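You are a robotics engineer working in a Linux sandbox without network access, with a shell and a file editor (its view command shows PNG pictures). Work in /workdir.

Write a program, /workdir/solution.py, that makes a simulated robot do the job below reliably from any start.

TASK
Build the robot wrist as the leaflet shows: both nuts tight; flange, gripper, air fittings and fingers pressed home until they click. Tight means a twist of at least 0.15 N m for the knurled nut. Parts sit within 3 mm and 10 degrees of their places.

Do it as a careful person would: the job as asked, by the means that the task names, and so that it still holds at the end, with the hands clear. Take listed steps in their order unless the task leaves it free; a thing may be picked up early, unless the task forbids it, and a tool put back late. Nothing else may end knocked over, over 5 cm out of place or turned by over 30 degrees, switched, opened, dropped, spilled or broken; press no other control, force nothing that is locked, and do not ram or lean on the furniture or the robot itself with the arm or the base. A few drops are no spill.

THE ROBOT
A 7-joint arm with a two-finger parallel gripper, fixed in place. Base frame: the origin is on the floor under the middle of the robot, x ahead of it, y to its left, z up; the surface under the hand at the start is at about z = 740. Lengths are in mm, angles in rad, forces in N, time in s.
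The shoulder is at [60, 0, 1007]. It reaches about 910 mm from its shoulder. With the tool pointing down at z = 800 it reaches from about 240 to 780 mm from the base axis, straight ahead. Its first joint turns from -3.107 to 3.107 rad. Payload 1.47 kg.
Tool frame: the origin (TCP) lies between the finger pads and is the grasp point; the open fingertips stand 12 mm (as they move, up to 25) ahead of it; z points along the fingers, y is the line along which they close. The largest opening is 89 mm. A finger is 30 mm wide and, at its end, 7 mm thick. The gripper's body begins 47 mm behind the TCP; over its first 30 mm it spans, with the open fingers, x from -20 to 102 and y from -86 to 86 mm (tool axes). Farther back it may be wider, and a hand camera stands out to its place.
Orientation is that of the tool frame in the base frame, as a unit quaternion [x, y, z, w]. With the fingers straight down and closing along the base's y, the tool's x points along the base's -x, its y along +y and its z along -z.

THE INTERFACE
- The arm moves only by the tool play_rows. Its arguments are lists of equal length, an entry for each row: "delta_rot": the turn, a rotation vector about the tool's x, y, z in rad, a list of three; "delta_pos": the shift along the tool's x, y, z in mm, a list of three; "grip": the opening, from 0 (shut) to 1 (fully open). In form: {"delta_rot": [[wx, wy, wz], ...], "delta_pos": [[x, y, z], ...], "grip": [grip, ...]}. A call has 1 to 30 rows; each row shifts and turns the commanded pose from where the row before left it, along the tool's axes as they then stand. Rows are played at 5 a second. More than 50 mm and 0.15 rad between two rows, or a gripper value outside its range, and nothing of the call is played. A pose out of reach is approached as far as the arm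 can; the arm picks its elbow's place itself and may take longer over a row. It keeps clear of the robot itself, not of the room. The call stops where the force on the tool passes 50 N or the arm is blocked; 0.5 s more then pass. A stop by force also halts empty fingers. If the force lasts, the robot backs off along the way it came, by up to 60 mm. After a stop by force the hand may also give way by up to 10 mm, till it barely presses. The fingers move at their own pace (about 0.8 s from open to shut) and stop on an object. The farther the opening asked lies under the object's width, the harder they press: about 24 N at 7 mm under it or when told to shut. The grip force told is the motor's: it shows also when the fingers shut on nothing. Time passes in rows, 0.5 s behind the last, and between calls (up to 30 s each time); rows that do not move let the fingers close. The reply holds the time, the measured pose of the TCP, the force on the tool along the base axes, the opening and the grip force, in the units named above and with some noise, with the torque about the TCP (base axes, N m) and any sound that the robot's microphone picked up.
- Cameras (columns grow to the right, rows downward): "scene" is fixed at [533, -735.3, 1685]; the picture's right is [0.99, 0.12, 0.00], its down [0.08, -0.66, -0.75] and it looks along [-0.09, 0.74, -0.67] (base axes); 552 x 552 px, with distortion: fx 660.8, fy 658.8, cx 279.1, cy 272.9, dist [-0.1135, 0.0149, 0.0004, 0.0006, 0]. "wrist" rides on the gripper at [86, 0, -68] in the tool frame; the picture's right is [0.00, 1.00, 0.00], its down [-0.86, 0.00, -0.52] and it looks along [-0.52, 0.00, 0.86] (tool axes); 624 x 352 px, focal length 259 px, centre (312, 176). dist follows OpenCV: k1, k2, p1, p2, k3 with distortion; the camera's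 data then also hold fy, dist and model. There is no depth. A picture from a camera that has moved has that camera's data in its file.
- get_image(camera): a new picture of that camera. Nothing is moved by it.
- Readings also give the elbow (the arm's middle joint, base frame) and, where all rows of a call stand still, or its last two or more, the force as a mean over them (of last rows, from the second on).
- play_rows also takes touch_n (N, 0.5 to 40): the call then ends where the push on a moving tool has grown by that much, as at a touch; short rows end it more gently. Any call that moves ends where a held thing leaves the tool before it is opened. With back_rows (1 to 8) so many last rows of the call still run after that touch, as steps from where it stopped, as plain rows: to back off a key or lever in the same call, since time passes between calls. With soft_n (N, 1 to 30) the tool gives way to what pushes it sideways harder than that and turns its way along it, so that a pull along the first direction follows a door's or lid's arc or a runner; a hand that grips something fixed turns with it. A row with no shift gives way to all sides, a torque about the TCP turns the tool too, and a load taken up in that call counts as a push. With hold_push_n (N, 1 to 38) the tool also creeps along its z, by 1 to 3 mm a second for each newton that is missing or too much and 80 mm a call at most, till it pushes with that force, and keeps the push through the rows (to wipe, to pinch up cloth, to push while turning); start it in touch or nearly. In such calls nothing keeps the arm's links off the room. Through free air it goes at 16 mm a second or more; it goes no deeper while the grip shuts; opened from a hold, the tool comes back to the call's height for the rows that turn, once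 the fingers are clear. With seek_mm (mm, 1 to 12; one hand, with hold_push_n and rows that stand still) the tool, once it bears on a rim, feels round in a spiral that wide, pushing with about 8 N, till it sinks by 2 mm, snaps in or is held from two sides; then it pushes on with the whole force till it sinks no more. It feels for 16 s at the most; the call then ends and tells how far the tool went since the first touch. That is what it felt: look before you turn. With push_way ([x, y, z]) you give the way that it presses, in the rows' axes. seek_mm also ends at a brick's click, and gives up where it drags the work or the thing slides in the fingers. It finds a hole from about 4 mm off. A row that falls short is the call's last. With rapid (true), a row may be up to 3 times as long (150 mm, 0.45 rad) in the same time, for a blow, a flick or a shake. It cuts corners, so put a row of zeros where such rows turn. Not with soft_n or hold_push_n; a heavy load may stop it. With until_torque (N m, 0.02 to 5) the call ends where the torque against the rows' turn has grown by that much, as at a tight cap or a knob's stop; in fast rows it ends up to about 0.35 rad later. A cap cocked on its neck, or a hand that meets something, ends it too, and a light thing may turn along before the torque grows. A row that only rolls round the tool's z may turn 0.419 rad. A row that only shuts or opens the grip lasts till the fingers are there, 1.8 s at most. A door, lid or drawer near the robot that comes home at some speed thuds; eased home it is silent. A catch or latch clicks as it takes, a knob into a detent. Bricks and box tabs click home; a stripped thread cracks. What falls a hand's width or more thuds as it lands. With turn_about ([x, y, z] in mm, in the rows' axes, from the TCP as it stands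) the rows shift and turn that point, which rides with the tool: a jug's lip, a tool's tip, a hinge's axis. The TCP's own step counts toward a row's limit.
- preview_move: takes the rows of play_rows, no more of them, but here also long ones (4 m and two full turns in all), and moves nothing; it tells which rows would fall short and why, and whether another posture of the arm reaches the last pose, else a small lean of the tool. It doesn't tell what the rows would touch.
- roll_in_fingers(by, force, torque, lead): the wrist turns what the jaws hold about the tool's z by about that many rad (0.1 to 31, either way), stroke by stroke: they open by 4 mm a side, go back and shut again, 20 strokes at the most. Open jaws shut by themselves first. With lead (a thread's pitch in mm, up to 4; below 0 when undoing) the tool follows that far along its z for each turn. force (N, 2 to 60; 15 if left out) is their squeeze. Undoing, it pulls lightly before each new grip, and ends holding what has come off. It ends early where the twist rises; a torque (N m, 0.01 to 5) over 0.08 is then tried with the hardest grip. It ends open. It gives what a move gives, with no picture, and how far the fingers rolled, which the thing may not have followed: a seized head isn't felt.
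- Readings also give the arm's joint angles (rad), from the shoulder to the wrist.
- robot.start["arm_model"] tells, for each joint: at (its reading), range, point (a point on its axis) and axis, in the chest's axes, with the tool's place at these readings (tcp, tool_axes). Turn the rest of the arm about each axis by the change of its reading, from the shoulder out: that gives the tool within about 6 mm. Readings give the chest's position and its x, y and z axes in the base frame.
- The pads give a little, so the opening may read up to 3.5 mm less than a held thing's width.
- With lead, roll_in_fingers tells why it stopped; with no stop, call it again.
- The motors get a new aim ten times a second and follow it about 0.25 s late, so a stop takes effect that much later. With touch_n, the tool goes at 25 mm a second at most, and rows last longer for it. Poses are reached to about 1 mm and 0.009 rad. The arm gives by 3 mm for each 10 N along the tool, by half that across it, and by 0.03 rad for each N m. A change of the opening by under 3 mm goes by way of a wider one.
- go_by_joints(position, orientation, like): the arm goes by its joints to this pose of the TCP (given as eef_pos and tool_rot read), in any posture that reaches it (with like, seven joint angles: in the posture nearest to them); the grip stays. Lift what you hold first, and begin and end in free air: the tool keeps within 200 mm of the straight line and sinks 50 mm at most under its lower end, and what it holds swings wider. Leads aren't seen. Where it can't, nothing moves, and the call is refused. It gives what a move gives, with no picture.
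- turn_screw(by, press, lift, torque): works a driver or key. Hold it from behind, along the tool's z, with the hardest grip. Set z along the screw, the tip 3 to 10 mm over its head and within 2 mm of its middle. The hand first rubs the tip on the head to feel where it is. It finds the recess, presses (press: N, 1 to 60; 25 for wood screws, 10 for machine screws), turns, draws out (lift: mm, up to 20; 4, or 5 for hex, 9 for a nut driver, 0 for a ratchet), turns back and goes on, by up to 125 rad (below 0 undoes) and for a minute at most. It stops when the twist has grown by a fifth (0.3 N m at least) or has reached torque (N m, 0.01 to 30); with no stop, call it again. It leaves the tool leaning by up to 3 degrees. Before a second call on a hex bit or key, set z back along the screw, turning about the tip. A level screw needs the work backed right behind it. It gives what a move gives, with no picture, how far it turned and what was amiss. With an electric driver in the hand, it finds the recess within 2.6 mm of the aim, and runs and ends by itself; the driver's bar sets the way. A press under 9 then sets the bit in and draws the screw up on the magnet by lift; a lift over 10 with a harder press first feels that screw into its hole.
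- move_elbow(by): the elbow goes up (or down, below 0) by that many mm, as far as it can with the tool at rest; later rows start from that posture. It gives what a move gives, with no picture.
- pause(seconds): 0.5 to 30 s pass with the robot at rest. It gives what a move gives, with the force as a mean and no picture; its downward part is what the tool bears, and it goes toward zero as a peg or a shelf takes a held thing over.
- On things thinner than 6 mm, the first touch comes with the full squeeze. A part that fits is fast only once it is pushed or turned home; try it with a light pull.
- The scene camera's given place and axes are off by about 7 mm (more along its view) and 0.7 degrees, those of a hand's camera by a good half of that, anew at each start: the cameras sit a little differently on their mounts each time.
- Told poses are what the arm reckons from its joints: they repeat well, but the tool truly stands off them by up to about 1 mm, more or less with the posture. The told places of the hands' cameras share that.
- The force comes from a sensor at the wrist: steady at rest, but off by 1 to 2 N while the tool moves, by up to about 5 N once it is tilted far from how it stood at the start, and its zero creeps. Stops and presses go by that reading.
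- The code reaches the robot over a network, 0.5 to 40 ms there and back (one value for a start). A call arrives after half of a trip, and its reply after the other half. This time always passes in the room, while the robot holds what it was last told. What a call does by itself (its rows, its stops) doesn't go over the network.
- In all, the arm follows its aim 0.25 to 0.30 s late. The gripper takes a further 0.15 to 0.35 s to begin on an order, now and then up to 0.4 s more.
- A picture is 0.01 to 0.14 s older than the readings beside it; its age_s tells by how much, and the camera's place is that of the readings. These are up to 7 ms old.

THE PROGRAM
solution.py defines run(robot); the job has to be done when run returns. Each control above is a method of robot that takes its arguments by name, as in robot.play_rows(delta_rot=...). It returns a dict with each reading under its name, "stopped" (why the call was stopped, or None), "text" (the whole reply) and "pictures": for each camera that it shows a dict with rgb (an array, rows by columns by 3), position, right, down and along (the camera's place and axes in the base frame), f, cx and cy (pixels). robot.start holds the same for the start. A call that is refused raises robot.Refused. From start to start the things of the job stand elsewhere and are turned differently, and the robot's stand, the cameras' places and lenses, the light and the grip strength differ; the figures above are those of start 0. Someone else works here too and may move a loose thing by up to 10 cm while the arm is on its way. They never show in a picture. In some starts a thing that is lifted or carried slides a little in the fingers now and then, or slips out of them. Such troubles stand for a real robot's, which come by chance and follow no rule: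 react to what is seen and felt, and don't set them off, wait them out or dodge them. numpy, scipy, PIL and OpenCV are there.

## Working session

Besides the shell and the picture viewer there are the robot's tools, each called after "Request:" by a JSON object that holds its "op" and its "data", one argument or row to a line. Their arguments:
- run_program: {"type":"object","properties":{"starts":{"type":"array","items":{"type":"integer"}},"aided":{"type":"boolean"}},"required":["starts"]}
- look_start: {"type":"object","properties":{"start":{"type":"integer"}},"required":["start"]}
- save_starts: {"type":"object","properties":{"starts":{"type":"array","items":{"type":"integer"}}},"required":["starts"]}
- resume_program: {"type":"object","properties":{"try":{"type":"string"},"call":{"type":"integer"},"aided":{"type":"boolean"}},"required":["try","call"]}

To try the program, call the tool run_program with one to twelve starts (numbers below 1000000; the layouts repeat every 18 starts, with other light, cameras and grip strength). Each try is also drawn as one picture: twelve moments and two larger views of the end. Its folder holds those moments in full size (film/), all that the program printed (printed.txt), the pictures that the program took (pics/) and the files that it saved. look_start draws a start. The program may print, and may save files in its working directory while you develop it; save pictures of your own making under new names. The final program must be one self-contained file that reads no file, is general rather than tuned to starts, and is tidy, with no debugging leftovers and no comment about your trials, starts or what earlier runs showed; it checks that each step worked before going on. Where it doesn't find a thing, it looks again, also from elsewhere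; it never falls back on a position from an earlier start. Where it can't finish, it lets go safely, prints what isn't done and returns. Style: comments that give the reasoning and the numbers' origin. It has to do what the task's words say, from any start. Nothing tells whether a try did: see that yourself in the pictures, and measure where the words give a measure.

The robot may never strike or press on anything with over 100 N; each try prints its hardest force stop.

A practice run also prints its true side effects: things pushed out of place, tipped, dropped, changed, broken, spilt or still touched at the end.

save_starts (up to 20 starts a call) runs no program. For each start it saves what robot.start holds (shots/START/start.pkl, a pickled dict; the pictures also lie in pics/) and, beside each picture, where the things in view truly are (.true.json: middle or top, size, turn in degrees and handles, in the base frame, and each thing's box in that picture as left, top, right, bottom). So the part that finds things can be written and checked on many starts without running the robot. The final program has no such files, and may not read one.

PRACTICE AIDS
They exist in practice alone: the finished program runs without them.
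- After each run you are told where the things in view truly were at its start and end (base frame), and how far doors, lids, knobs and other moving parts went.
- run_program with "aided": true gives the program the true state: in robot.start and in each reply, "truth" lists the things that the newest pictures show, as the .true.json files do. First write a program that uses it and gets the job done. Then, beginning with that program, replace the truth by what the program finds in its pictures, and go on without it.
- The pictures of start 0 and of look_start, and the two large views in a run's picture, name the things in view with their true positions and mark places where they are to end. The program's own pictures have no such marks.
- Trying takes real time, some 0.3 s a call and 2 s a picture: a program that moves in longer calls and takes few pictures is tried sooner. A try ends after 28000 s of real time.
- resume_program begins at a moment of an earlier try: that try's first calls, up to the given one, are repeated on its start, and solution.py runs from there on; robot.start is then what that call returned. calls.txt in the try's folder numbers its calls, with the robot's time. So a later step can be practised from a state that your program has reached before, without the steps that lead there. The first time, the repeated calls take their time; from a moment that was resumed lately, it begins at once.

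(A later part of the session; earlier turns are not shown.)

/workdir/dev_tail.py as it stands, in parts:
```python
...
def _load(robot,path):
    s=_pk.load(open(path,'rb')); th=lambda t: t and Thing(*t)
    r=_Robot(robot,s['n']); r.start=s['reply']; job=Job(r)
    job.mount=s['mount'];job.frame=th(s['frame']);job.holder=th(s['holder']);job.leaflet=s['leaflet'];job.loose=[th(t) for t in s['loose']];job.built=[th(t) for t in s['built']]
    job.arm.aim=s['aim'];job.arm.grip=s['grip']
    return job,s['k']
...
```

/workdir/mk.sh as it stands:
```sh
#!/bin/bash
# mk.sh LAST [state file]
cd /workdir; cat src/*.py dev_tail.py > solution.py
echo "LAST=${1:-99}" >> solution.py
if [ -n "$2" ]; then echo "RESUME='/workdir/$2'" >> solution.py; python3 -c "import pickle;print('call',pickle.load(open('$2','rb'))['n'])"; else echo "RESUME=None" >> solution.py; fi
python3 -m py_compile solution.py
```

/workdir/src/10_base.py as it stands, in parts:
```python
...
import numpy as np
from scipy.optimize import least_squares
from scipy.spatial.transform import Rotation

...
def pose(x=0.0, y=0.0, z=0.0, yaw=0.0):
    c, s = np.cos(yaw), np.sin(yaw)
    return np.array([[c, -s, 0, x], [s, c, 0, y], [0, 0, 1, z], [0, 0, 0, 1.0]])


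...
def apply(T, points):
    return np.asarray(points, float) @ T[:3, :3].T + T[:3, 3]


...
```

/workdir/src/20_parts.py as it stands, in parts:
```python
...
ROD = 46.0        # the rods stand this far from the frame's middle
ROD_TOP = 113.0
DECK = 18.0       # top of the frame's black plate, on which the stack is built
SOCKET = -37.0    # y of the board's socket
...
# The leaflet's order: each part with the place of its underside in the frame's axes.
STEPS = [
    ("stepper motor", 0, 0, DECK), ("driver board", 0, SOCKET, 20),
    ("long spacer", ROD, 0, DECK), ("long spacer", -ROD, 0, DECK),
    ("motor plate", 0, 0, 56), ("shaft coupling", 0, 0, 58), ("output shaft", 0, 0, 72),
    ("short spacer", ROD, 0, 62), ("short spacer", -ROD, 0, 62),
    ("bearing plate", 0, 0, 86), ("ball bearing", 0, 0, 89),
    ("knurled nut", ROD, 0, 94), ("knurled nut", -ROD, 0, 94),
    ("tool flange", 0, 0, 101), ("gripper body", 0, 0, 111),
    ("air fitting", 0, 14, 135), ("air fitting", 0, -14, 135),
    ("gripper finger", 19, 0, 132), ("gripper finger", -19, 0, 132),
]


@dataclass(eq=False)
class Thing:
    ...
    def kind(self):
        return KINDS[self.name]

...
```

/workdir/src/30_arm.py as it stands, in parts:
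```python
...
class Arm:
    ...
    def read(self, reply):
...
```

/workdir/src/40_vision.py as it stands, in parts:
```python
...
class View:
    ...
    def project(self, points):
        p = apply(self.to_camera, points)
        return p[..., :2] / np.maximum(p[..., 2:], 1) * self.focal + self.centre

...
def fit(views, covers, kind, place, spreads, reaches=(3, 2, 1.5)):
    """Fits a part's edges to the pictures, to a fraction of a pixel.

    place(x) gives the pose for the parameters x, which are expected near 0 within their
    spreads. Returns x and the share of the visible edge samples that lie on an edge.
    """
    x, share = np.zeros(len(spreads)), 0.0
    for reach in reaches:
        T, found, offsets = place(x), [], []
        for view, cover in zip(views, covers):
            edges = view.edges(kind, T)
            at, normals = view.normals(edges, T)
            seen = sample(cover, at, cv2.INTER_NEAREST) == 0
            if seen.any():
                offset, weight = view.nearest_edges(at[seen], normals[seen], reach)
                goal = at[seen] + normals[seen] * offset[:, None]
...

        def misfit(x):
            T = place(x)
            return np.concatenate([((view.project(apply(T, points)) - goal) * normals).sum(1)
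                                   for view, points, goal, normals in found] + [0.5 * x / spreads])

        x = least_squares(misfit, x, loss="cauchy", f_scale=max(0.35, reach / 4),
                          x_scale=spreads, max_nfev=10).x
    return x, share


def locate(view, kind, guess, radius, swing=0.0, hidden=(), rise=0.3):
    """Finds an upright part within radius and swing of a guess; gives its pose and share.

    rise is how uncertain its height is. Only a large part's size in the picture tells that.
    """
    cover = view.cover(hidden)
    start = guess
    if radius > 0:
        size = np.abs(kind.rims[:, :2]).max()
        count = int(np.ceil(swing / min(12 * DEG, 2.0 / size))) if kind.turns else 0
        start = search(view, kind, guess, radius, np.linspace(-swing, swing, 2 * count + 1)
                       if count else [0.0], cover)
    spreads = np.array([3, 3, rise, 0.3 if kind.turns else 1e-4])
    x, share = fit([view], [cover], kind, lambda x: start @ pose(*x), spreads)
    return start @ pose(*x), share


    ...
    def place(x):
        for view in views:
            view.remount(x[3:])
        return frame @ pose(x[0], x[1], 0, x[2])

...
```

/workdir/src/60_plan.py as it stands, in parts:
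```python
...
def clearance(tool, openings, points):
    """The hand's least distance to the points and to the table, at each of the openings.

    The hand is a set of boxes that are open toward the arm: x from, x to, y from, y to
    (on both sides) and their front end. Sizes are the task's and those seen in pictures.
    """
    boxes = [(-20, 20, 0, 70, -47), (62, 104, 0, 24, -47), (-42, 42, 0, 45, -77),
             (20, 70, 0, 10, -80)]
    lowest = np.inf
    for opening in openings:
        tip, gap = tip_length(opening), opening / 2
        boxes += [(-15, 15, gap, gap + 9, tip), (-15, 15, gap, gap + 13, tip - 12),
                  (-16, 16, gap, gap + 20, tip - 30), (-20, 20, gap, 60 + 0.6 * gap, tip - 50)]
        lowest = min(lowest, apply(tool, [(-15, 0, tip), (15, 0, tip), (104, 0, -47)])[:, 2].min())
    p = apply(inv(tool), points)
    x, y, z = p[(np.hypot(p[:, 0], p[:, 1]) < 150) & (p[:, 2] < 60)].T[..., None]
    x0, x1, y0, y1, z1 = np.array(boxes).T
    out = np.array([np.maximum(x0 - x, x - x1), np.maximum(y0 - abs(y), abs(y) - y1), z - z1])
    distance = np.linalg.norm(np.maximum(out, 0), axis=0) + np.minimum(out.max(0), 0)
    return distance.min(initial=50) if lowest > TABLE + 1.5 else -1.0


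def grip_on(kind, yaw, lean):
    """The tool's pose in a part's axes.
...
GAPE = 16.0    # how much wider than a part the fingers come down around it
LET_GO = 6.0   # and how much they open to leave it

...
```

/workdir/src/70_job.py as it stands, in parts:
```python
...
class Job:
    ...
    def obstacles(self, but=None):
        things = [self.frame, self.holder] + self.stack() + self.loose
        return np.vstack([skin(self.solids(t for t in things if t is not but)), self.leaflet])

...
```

Request:
{"op": "run_program", "data": {
  "starts": [0],
  "aided": true
}}

```text
start 0: the program ran to its end; ended at 177 s after 88 calls; force stops 0; side effects: none; picture: runs/008_start0/film.png
truly, at the start (base frame, mm): wrist frame middle [440.0, 162.0, 796.0], turned 145.0 degrees; stepper motor middle [506.0, 291.0, 765.0], turned 115.0 degrees; driver board middle [326.0, 527.0, 765.0], turned -45.0 degrees; long spacer middle [475.0, 464.0, 759.0], turned -118.0 degrees; short spacer middle [214.0, 483.0, 752.0], turned -89.0 degrees; long spacer middle [181.0, 633.0, 759.0], turned -113.0 degrees; short spacer middle [605.0, 362.0, 752.0], turned -126.0 degrees; motor plate middle [639.0, 109.0, 755.0], turned -44.0 degrees; bearing plate middle [695.0, 167.0, 756.0], turned -44.0 degrees; shaft coupling middle [617.0, 321.0, 752.0], turned -38.0 degrees; output shaft middle [390.0, 629.0, 759.0], turned -24.0 degrees; ball bearing middle [373.0, 486.0, 763.0], turned -45.0 degrees; knurled nut middle [575.0, 23.0, 747.0], turned -81.0 degrees; knurled nut middle [586.0, -85.0, 747.0], turned 57.0 degrees; tool flange middle [583.0, 236.0, 749.0], turned 39.0 degrees; gripper body middle [123.0, 347.0, 755.0], turned 160.0 degrees
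truly, at the end (base frame, mm): wrist frame middle [439.0, 160.0, 796.0], turned 143.0 degrees; stepper motor middle [437.0, 157.0, 786.0], turned 144.0 degrees; driver board middle [463.0, 193.0, 781.0], turned 143.0 degrees; long spacer middle [402.0, 187.0, 779.0], turned 157.0 degrees; short spacer middle [214.0, 483.0, 752.0], turned -89.0 degrees; long spacer middle [476.0, 132.0, 779.0], turned 143.0 degrees; short spacer middle [605.0, 362.0, 752.0], turned -126.0 degrees; motor plate middle [639.0, 109.0, 755.0], turned -44.0 degrees; bearing plate middle [695.0, 167.0, 756.0], turned -44.0 degrees; shaft coupling middle [617.0, 321.0, 752.0], turned -38.0 degrees; output shaft middle [390.0, 629.0, 759.0], turned -24.0 degrees; ball bearing middle [372.0, 485.0, 763.0], turned -45.0 degrees; knurled nut middle [575.0, 23.0, 747.0], turned -81.0 degrees; knurled nut middle [586.0, -85.0, 747.0], turned 57.0 degrees; tool flange middle [583.0, 236.0, 749.0], turned 39.0 degrees; gripper body middle [123.0, 347.0, 755.0], turned 160.0 degrees
0.2> 0.95
   in hand [ 0.17 -0.11 -0.04] 0.85 42.20
   touch True [-0.44  0.21 11.59] [ 0.   0.2 -2.9] None
   seek [-0.84  1.41  1.99] [-0.91  0.71  4.29] {'the tool went since the first touch': [-0.7, 0.6, -0.1]}
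   frame <0.90 0.16 -0.16 | 0.0 0.0 -0.2> 0.98
   fitted <-1.82 -0.74 7.26 | 0.0 0.0 0.4> 0.83
   truth [[0.5, -0.8, 17.0, 1, 0]]
STEP 1 driver board call 35
   seen <2.34 -0.38 0.03 | 0.0 0.0 -0.2> 0.56
   gripped 1.50 19.60 [ 0.35  0.66 -0.06] <-0.41 0.42 -0.62 | -0.0 -0.0 -0.1>
   landing 9.94 60.96 3.17
   frame <-0.86 -0.10 0.09 | 0.0 0.0 -0.0> 0.98
   in hand [-0.08 -0.43  0.  ] 0.79 1.50
   touch True [0.05 0.18 5.68] [-0.1  0.2  0.1] None
   seek [-2.75  2.68 -3.42] [-0.45  0.03  6.66] {'stopped': 'stopped in row 5: it sank and bears again, or is held from two sides; the commanded pose is now the measured one', 'the tool went since the first touch': [-3.6, 2.1, -9.0], 'stopped in row 5': 'it sank and bears again, or is held from two sides; the commanded pose is now the measured one'}
   frame <0.60 0.18 0.25 | 0.0 0.0 0.1> 0.96
   fitted <-4.52 2.61 0.03 | 0.0 0.0 -3.1> 0.54
   truth [[1.3, -38.2, 16.7, 1, 0]]
STEP 2 long spacer call 53
   seen <-0.11 0.23 3.11 | 0.0 0.0 -0.0> 1.00
   gripped 17.90 23.90 [-0.08  0.11  0.05] <0.53 -0.02 -0.04 | 0.1 0.2 0.0>
   landing 6.07 62.95 6.00
   frame <-0.58 0.10 0.05 | 0.0 0.0 -0.1> 0.98
   in hand [-0.38 -0.49  0.  ] 0.71 17.90
   touch True [-0.6   0.75  1.57] [-0.8  0.8  0.8] None
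   frame <0.28 -0.27 -0.11 | 0.0 0.0 0.1> 0.95
   fitted <0.47 -0.07 0.04 | 0.0 0.0 0.0> 0.65
   truth [[47.2, 0.1, 16.8, 15, 0]]
STEP 3 long spacer call 70
   seen <0.16 -0.09 2.69 | 0.0 0.0 -0.0> 0.98
   gripped 17.90 24.10 [-0.04  0.23 -0.22] <0.10 -0.07 -0.17 | -0.2 0.0 0.2>
   landing 6.08 41.34 5.75
   frame <0.15 -0.62 -0.81 | 0.0 0.0 -0.2> 0.86
   in hand [-0.2  -0.51  0.  ] 0.81 17.90
   touch True [-0.83  0.41  2.46] [-1.2  0.3  0.2] None
   seek [-2.93 -2.69  1.66] [-1.69  0.57  7.39] {'stopped': 'stopped in row 5: it sank and bears again, or is held from two sides; the commanded pose is now the measured one', 'the tool went since the first touch': [-2.2, -3.2, -0.6], 'stopped in row 5': 'it sank and bears again, or is held from two sides; the commanded pose is now the measured one'}
   frame <-0.10 2.36 0.77 | 0.0 0.0 -1.0> 0.91
   fitted <-3.56 -0.79 13.40 | 0.0 0.0 0.0> 0.81
   truth [[46.6, 0.2, 16.8, 14, 0], [-45.6, -0.0, 16.8, 0, 0]]
STEP 4 motor plate call 88
TROUBLE no room to grip the motor plate
```

```bash
cd /workdir && head -8 runs/008_start0/printed.txt; ls -la --time-style=full-iso runs/008_start0 | cut -c40- | grep -E "solution|printed"
```

```text
mount [-0.5   2.59  1.41] [0.16 0.14 0.1 ] frame <440.44 160.73 743.39 | 0.0 0.0 144.4> 0.90
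STEP 0 stepper motor call 16
   seen <-0.50 -0.35 3.10 | 0.0 0.0 -0.6> 0.81
   gripped 42.20 23.60 [ 0.26  0.07 -0.03] <0.21 0.21 0.52 | -0.1 0.2 -0.0>
   landing 3.80 58.46 10.47
   frame <-0.42 -0.05 -0.28 | 0.0 0.0 0.2> 0.95
   in hand [ 0.17 -0.11 -0.04] 0.85 42.20
   touch True [-0.44  0.21 11.59] [ 0.   0.2 -2.9] None
2-23 08:41:04.536994441 +0000 printed.txt
2-23 08:38:01.153537007 +0000 solution.py
```

View /workdir/runs/008_start0/shown.png

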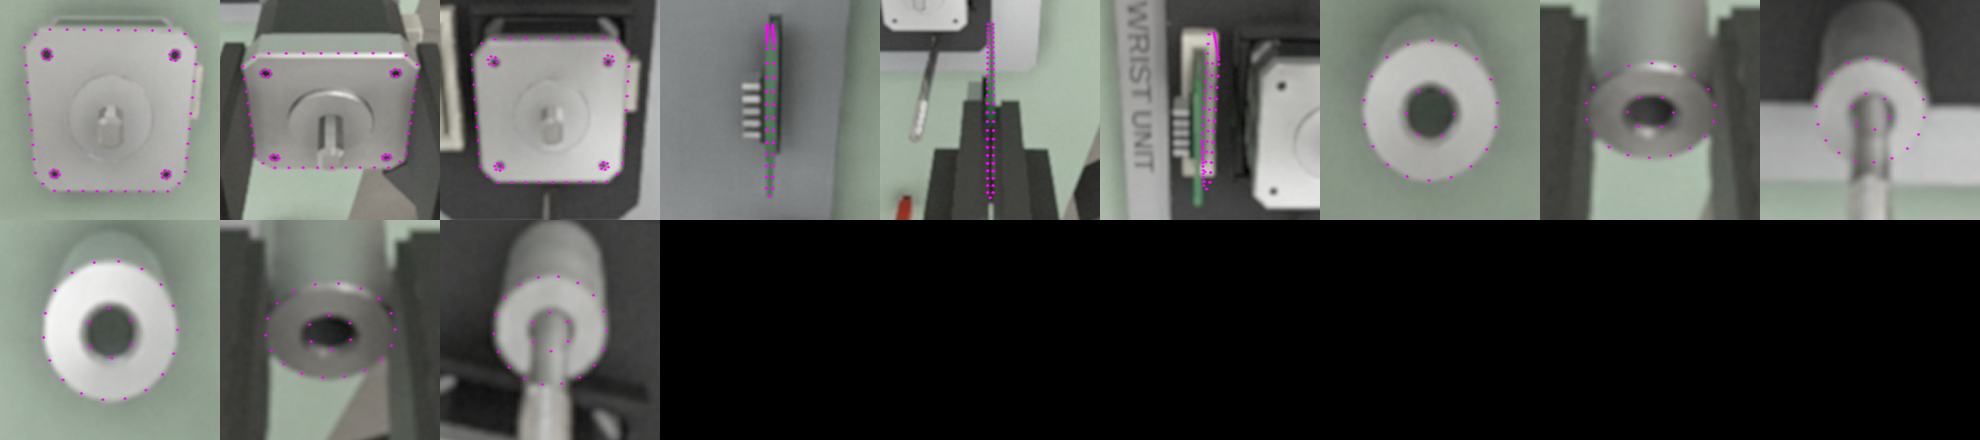

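```bash
cd /workdir && awk '{printf "%s:%.1f%s ", $1, $2-p, substr($4,1,4); p=$2}' runs/008_start0/calls.txt | cut -c1-900; python3 - <<'EOF'
s=open('src/40_vision.py').read()
a=s.index('        def misfit(x):');b=s.index('def locate')
s=s[:a]+'''        def misfit(x):
            T = place(x)
            return np.concatenate([((view.project(apply(T, points)) - goal) * normals).sum(1)
                                   for view, points, goal, normals in found])

        # Gauss-Newton in units of the spreads. Samples that caught a wrong edge are
        # weighted down (Cauchy); a pixel of misfit counts as much as one spread.
        now = misfit(x)
        slopes = np.array([misfit(x + 1e-3 * d) - now for d in np.diag(spreads)]).T / 1e-3
        change = np.zeros(len(x))
        for _ in range(8):
            weights = 1 / (1 + ((now + slopes @ change) / max(0.35, reach / 4)) ** 2)
            change = -np.linalg.solve(slopes.T * weights @ slopes + np.eye(len(x)),
                                      slopes.T @ (weights * now) + x / spreads)
        x = x + change * spreads
    return x, share


'''+s[b:]
s=s.replace("hidden=(), rise=0.3)","hidden=(), rise=1e-3)")
s=s.replace("    x, share = np.zeros(len(spreads)), 0.0\n","    spreads = np.array(spreads, float)\n    x, share = np.zeros(len(spreads)), 0.0\n")
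open('src/40_vision.py','w').write(s)
s=open('src/10_base.py').read().replace("from scipy.optimize import least_squares\n","");open('src/10_base.py','w').write(s)
s=open('src/20_parts.py').read()
s=s.replace("DECK = 18.0 ","DECK = 20.0 ")
a=s.index('STEPS = [');b=s.index('@dataclass(eq')
s=s[:a]+'''STEPS = [
    ("stepper motor", 0, 0, DECK), ("driver board", 0, SOCKET, DECK),
    ("long spacer", ROD, 0, DECK), ("long spacer", -ROD, 0, DECK),
    ("motor plate", 0, 0, 58), ("shaft coupling", 0, 0, 60), ("output shaft", 0, 0, 74),
    ("short spacer", ROD, 0, 64), ("short spacer", -ROD, 0, 64),
    ("bearing plate", 0, 0, 88), ("ball bearing", 0, 0, 91),
    ("knurled nut", ROD, 0, 96), ("knurled nut", -ROD, 0, 96),
    ("tool flange", 0, 0, 103), ("gripper body", 0, 0, 113),
    ("air fitting", 0, 14, 137), ("air fitting", 0, -14, 137),
    ("gripper finger", 19, 0, 134), ("gripper finger", -19, 0, 134),
]


'''+s[b:]
for a,b in ((56,58),(62,64),(86,88),(94,96)): s=s.replace("ROD_TOP - %d"%a,"ROD_TOP - %d"%b)
open('src/20_parts.py','w').write(s)
EOF
cat > tplan.py <<'EOF'
import glob
exec(''.join(open(f).read() for f in sorted(glob.glob('/workdir/src/*.py')))+open('dev_tail.py').read())
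import sys
class R: Refused=Exception; start=None
job,k=_load(R,sys.argv[1])
name,x,y,z=STEPS[k]; th=next(t for t in job.loose if t.name==name); kind=th.kind
pts=job.obstacles(but=th)
for yaw in kind.flats:
    g=grip_on(kind,yaw,0); print(clearance(th.pose@g,(kind.width,kind.width+GAPE),pts),clearance(job.frame.pose@pose(x,y,z)@g,(kind.width,kind.width+LET_GO),pts))
EOF
python3 tplan.py runs/008_start0/state04.pkl
```

```text
1:1.8play 2:6.1go_b 3:1.8play 4:0.0get_ 5:1.8play 6:2.5go_b 7:1.7play 8:0.0get_ 9:1.8play 10:2.5go_b 11:1.8play 12:0.0get_ 13:1.8play 14:2.5go_b 15:1.8play 16:0.0get_ 17:2.0play 18:5.4go_b 19:2.0play 20:0.0get_ 21:1.7play 22:2.6play 23:1.9play 24:2.6play 25:1.6go_b 26:1.8play 27:0.0get_ 28:2.4play 29:1.1play 30:18.1play 31:2.0play 32:1.3play 33:1.0play 34:1.5play 35:0.0get_ 36:1.9play 37:3.4go_b 38:2.0play 39:0.0get_ 40:1.7play 41:1.8play 42:1.3play 43:2.6play 44:3.2go_b 45:1.8play 46:0.0get_ 47:2.4play 48:1.4play 49:5.5play 50:1.3play 51:1.3play 52:1.0play 53:0.0get_ 54:1.9play 55:2.0go_b 56:2.2play 57:0.0get_ 58:1.9play 59:1.5play 60:1.2play 61:2.6play 62:2.2go_b 63:1.8play 64:0.0get_ 65:1.8play 66:6.0play 67:1.5play 68:1.3play 69:1.5play 70:0.0get_ 71:1.9play 72:2.9go_b 73:2.9play 74:0.0get_ 75:1.9play 76:1.5play 77:1.4play 78:2.6play 79:2.2go_b 80:1.8play 81:0.0get_ 82:1.8play 83:6.0
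10.399113769926434 -1.8000000000000114
10.399113769926352 -1.8000000000000682
```

```bash
cd /workdir && python3 - <<'EOF'
s=open('src/60_plan.py').read()
s=s.replace('''        boxes += [(-15, 15, gap, gap + 9, tip), (-15, 15, gap, gap + 13, tip - 12),
                  (-16, 16, gap, gap + 20, tip - 30), (-20, 20, gap, 60 + 0.6 * gap, tip - 50)]''','''        boxes += [(-15, 15, gap, gap + 7.5, tip), (-15, 15, gap, gap + 10, tip - 7),
                  (-15, 15, gap, gap + 13, tip - 17), (-16, 16, gap, gap + 20, tip - 30),
                  (-20, 20, gap, 60 + 0.6 * gap, tip - 50)]''')
s=s.replace("LET_GO = 6.0","LET_GO = 4.0")
open('src/60_plan.py','w').write(s)
EOF
python3 tplan.py runs/008_start0/state04.pkl; ./mk.sh 10
```

```text
10.823103469785702 0.6999999999999886
10.823103469785591 0.6999999999999318
```

Request:
{"op": "run_program", "data": {
  "starts": [0],
  "aided": true
}}

```text
start 0: the program ran to its end; ended at 247 s after 132 calls; force stops 0; side effects: none; picture: runs/009_start0/film.png
truly, at the start (base frame, mm): wrist frame middle [440.0, 162.0, 796.0], turned 145.0 degrees; stepper motor middle [506.0, 291.0, 765.0], turned 115.0 degrees; driver board middle [326.0, 527.0, 765.0], turned -45.0 degrees; long spacer middle [475.0, 464.0, 759.0], turned -118.0 degrees; short spacer middle [214.0, 483.0, 752.0], turned -89.0 degrees; long spacer middle [181.0, 633.0, 759.0], turned -113.0 degrees; short spacer middle [605.0, 362.0, 752.0], turned -126.0 degrees; motor plate middle [639.0, 109.0, 755.0], turned -44.0 degrees; bearing plate middle [695.0, 167.0, 756.0], turned -44.0 degrees; shaft coupling middle [617.0, 321.0, 752.0], turned -38.0 degrees; output shaft middle [390.0, 629.0, 759.0], turned -24.0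 degrees; ball bearing middle [373.0, 486.0, 763.0], turned -45.0 degrees; knurled nut middle [575.0, 23.0, 747.0], turned -81.0 degrees; knurled nut middle [586.0, -85.0, 747.0], turned 57.0 degrees; tool flange middle [583.0, 236.0, 749.0], turned 39.0 degrees; gripper body middle [123.0, 347.0, 755.0], turned 160.0 degrees
truly, at the end (base frame, mm): wrist frame middle [440.0, 162.0, 796.0], turned 145.0 degrees; stepper motor middle [437.0, 159.0, 786.0], turned 145.0 degrees; driver board middle [464.0, 195.0, 781.0], turned 145.0 degrees; long spacer middle [402.0, 188.0, 779.0], turned 159.0 degrees; short spacer middle [214.0, 483.0, 752.0], turned -89.0 degrees; long spacer middle [477.0, 135.0, 779.0], turned 126.0 degrees; short spacer middle [605.0, 362.0, 752.0], turned -126.0 degrees; motor plate middle [440.0, 161.0, 801.0], turned -35.0 degrees; bearing plate middle [695.0, 167.0, 756.0], turned -44.0 degrees; shaft coupling middle [439.0, 162.0, 812.0], turned -33.0 degrees; output shaft middle [525.0, 250.0, 747.0], turned 174.0 degrees; ball bearing middle [371.0, 484.0, 763.0], turned -46.0 degrees; knurled nut middle [575.0, 23.0, 747.0], turned -81.0 degrees; knurled nut middle [586.0, -85.0, 747.0], turned 57.0 degrees; tool flange middle [583.0, 236.0, 749.0], turned 39.0 degrees; gripper body middle [123.0, 347.0, 755.0], turned 160.0 degrees
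pose is now the measured one'}
   frame <0.95 0.24 0.39 | 0.0 0.0 0.1> 0.96
   fitted <-0.79 -4.99 0.00 | 0.0 0.0 -0.1> 0.59
   truth [[0.2, -38.6, 20.0, 1, 3]]
STEP 2 long spacer call 51
   seen <-0.19 0.27 -0.00 | 0.0 0.0 -0.0> 1.00
   gripped 17.90 24.10 [0.02 0.26 0.26] <-0.28 0.35 -0.25 | -0.2 -0.2 0.0>
   landing 6.22 63.18 5.84
   frame <-1.13 -0.13 -0.06 | 0.0 0.0 -0.0> 0.98
   in hand [-0.07 -0.03  0.  ] 0.77 17.90
   touch True [-0.77  0.6   0.25] [-0.3  0.7  0.5] None
   frame <0.40 -0.20 -0.14 | 0.0 0.0 0.1> 0.96
   fitted <-0.25 0.25 0.00 | 0.0 0.0 0.0> 0.58
   truth [[47.4, 0.4, 20.2, 14, 0]]
STEP 3 long spacer call 68
   seen <-0.09 0.38 -0.00 | 0.0 0.0 -0.0> 1.00
   gripped 17.90 24.30 [-0.16  0.26  0.01] <-0.40 -0.32 -0.25 | -0.0 -0.2 0.1>
   landing 5.96 56.18 6.05
   frame <-0.04 0.04 -0.31 | 0.0 0.0 0.1> 0.86
   in hand [ 0.91 -0.02  0.02] 0.75 17.50
   touch True [-0.11 -0.29 93.3 ] [ 0.   0.3 -0.2] None
   seek [-0.91  0.31 13.5 ] [-0.23  2.12  0.18] {}
   touch True [-0.71  0.51  1.1 ] [-0.8  1.2  0.1] None
   frame <0.45 0.13 0.22 | 0.0 0.0 -0.3> 0.91
   fitted <-0.21 0.13 0.00 | 0.0 0.0 0.0> 0.38
   truth [[47.0, 0.4, 20.3, 15, 0], [-44.9, -0.3, 20.3, -18, 0]]
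STEP 4 motor plate call 87
   seen <1.03 0.29 0.00 | 0.0 0.0 -0.2> 0.89
   gripped 52.10 23.90 [-0.18  0.23  0.06] <-0.24 -0.05 -0.62 | 0.0 0.1 -0.1>
   landing 24.01 58.56 0.69
   frame <-0.53 -0.30 0.26 | 0.0 0.0 0.2> 0.85
   in hand [-0.36  0.2  -0.08] 0.72 52.10
   touch True [0.01 0.09 0.02] [ 0.1 -0.3  0.7] None
   frame <0.46 0.40 0.07 | 0.0 0.0 -0.0> 0.98
   fitted <-0.85 -0.61 0.00 | 0.0 0.0 -0.0> 0.84
   truth [[1.0, -0.7, 57.9, 180, 0]]
STEP 5 shaft coupling call 104
   seen <0.82 -0.22 0.00 | 0.0 0.0 -6.0> 0.57
   gripped 20.10 24.30 [-0.02  0.22 -0.13] <0.02 0.39 0.05 | -0.2 0.2 0.1>
   landing 6.09 -69.41 6.08
   frame <0.22 0.00 0.06 | 0.0 0.0 0.0> 0.79
   in hand [-1.03  0.13  0.  ] 0.58 20.10
   touch True [0.09 0.03 8.29] [-0.3  0.1 -0.8] None
   seek [-1.01  0.93 -0.91] [ 0.32 -1.09  7.23] {'the tool went since the first touch': [-1.4, 0.7, -0.8]}
   frame <-0.44 0.25 0.77 | 0.0 0.0 -0.1> 0.99
   fitted <1.03 -0.81 -0.00 | 0.0 0.0 -6.6> 0.64
   truth [[2.0, -0.4, 59.1, -177, 0]]
STEP 6 output shaft call 123
   seen <1.17 -0.23 -0.00 | 0.0 0.0 -0.6> 0.81
   gripped 6.10 23.50 [ 0.15  0.07 -0.51] <0.24 0.10 0.26 | -0.2 -0.2 0.0>
   landing 2.28 58.48 19.29
TROUBLE the arm met something: the held thing left the tool; the commanded pose is now the measured one
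```

```bash
cd /workdir; cut -c1-210 $(ls -d runs/* | tail -1)/printed.txt | head -70
```

```text
mount [-0.09  0.63  4.25] [0.12 0.05 0.04] frame <440.50 160.80 740.00 | 0.0 0.0 144.4> 0.91
STEP 0 stepper motor call 16
   seen <-0.97 -0.09 -0.00 | 0.0 0.0 -0.5> 0.76
   gripped 42.20 23.80 [ 0.15  0.04 -0.18] <0.28 0.20 0.42 | 0.0 -0.2 0.1>
   landing 3.19 58.56 12.93
   frame <-0.43 0.02 0.08 | 0.0 0.0 0.1> 0.95
   in hand [ 0.06  0.09 -0.01] 0.85 42.20
   touch True [ 0.15  0.15 -0.18] [ 0.2  0.3 -2.8] None
   frame <0.62 -0.11 -0.45 | 0.0 0.0 -0.1> 0.99
   fitted <-0.85 -0.83 0.00 | 0.0 0.0 0.1> 0.63
   truth [[0.8, -0.5, 20.4, 1, 0]]
STEP 1 driver board call 33
   seen <0.48 -0.07 0.00 | 0.0 0.0 -1.1> 0.63
   gripped 1.50 20.30 [ 0.32  0.53 -0.24] <0.33 0.03 -0.25 | 0.1 -0.0 0.1>
   landing 9.76 61.01 3.25
   frame <-0.64 -0.05 -0.01 | 0.0 0.0 -0.1> 0.99
   in hand [ 0.07 -0.07  0.01] 0.76 1.50
   touch True [0.09 0.95 7.48] [-0.5  0.3 -0.3] None
   seek [-0.11  1.15  0.38] [-3.22  0.59  6.39] {'stopped': 'stopped in row 5: it sank and bears again, or is held from two sides; the commanded pose is now the measured one', 'the tool went since the first tou
   frame <0.95 0.24 0.39 | 0.0 0.0 0.1> 0.96
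   fitted <-0.79 -4.99 0.00 | 0.0 0.0 -0.1> 0.59
   truth [[0.2, -38.6, 20.0, 1, 3]]
STEP 2 long spacer call 51
   seen <-0.19 0.27 -0.00 | 0.0 0.0 -0.0> 1.00
   gripped 17.90 24.10 [0.02 0.26 0.26] <-0.28 0.35 -0.25 | -0.2 -0.2 0.0>
   landing 6.22 63.18 5.84
   frame <-1.13 -0.13 -0.06 | 0.0 0.0 -0.0> 0.98
   in hand [-0.07 -0.03  0.  ] 0.77 17.90
   touch True [-0.77  0.6   0.25] [-0.3  0.7  0.5] None
   frame <0.40 -0.20 -0.14 | 0.0 0.0 0.1> 0.96
   fitted <-0.25 0.25 0.00 | 0.0 0.0 0.0> 0.58
   truth [[47.4, 0.4, 20.2, 14, 0]]
STEP 3 long spacer call 68
   seen <-0.09 0.38 -0.00 | 0.0 0.0 -0.0> 1.00
   gripped 17.90 24.30 [-0.16  0.26  0.01] <-0.40 -0.32 -0.25 | -0.0 -0.2 0.1>
   landing 5.96 56.18 6.05
   frame <-0.04 0.04 -0.31 | 0.0 0.0 0.1> 0.86
   in hand [ 0.91 -0.02  0.02] 0.75 17.50
   touch True [-0.11 -0.29 93.3 ] [ 0.   0.3 -0.2] None
   seek [-0.91  0.31 13.5 ] [-0.23  2.12  0.18] {}
   touch True [-0.71  0.51  1.1 ] [-0.8  1.2  0.1] None
   frame <0.45 0.13 0.22 | 0.0 0.0 -0.3> 0.91
   fitted <-0.21 0.13 0.00 | 0.0 0.0 0.0> 0.38
   truth [[47.0, 0.4, 20.3, 15, 0], [-44.9, -0.3, 20.3, -18, 0]]
STEP 4 motor plate call 87
   seen <1.03 0.29 0.00 | 0.0 0.0 -0.2> 0.89
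   gripped 52.10 23.90 [-0.18  0.23  0.06] <-0.24 -0.05 -0.62 | 0.0 0.1 -0.1>
   landing 24.01 58.56 0.69
   frame <-0.53 -0.30 0.26 | 0.0 0.0 0.2> 0.85
   in hand [-0.36  0.2  -0.08] 0.72 52.10
   touch True [0.01 0.09 0.02] [ 0.1 -0.3  0.7] None
   frame <0.46 0.40 0.07 | 0.0 0.0 -0.0> 0.98
   fitted <-0.85 -0.61 0.00 | 0.0 0.0 -0.0> 0.84
   truth [[1.0, -0.7, 57.9, 180, 0]]
STEP 5 shaft coupling call 104
   seen <0.82 -0.22 0.00 | 0.0 0.0 -6.0> 0.57
   gripped 20.10 24.30 [-0.02  0.22 -0.13] <0.02 0.39 0.05 | -0.2 0.2 0.1>
   landing 6.09 -69.41 6.08
   frame <0.22 0.00 0.06 | 0.0 0.0 0.0> 0.79
   in hand [-1.03  0.13  0.  ] 0.58 20.10
   touch True [0.09 0.03 8.29] [-0.3  0.1 -0.8] None
   seek [-1.01  0.93 -0.91] [ 0.32 -1.09  7.23] {'the tool went since the first touch': [-1.4, 0.7, -0.8]}
   frame <-0.44 0.25 0.77 | 0.0 0.0 -0.1> 0.99
   fitted <1.03 -0.81 -0.00 | 0.0 0.0 -6.6> 0.64
   truth [[2.0, -0.4, 59.1, -177, 0]]
STEP 6 output shaft call 123
   seen <1.17 -0.23 -0.00 | 0.0 0.0 -0.6> 0.81
   gripped 6.10 23.50 [ 0.15  0.07 -0.51] <0.24 0.10 0.26 | -0.2 -0.2 0.0>
   landing 2.28 58.48 19.29
TROUBLE the arm met something: the held thing left the tool; the commanded pose is now the measured one
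```

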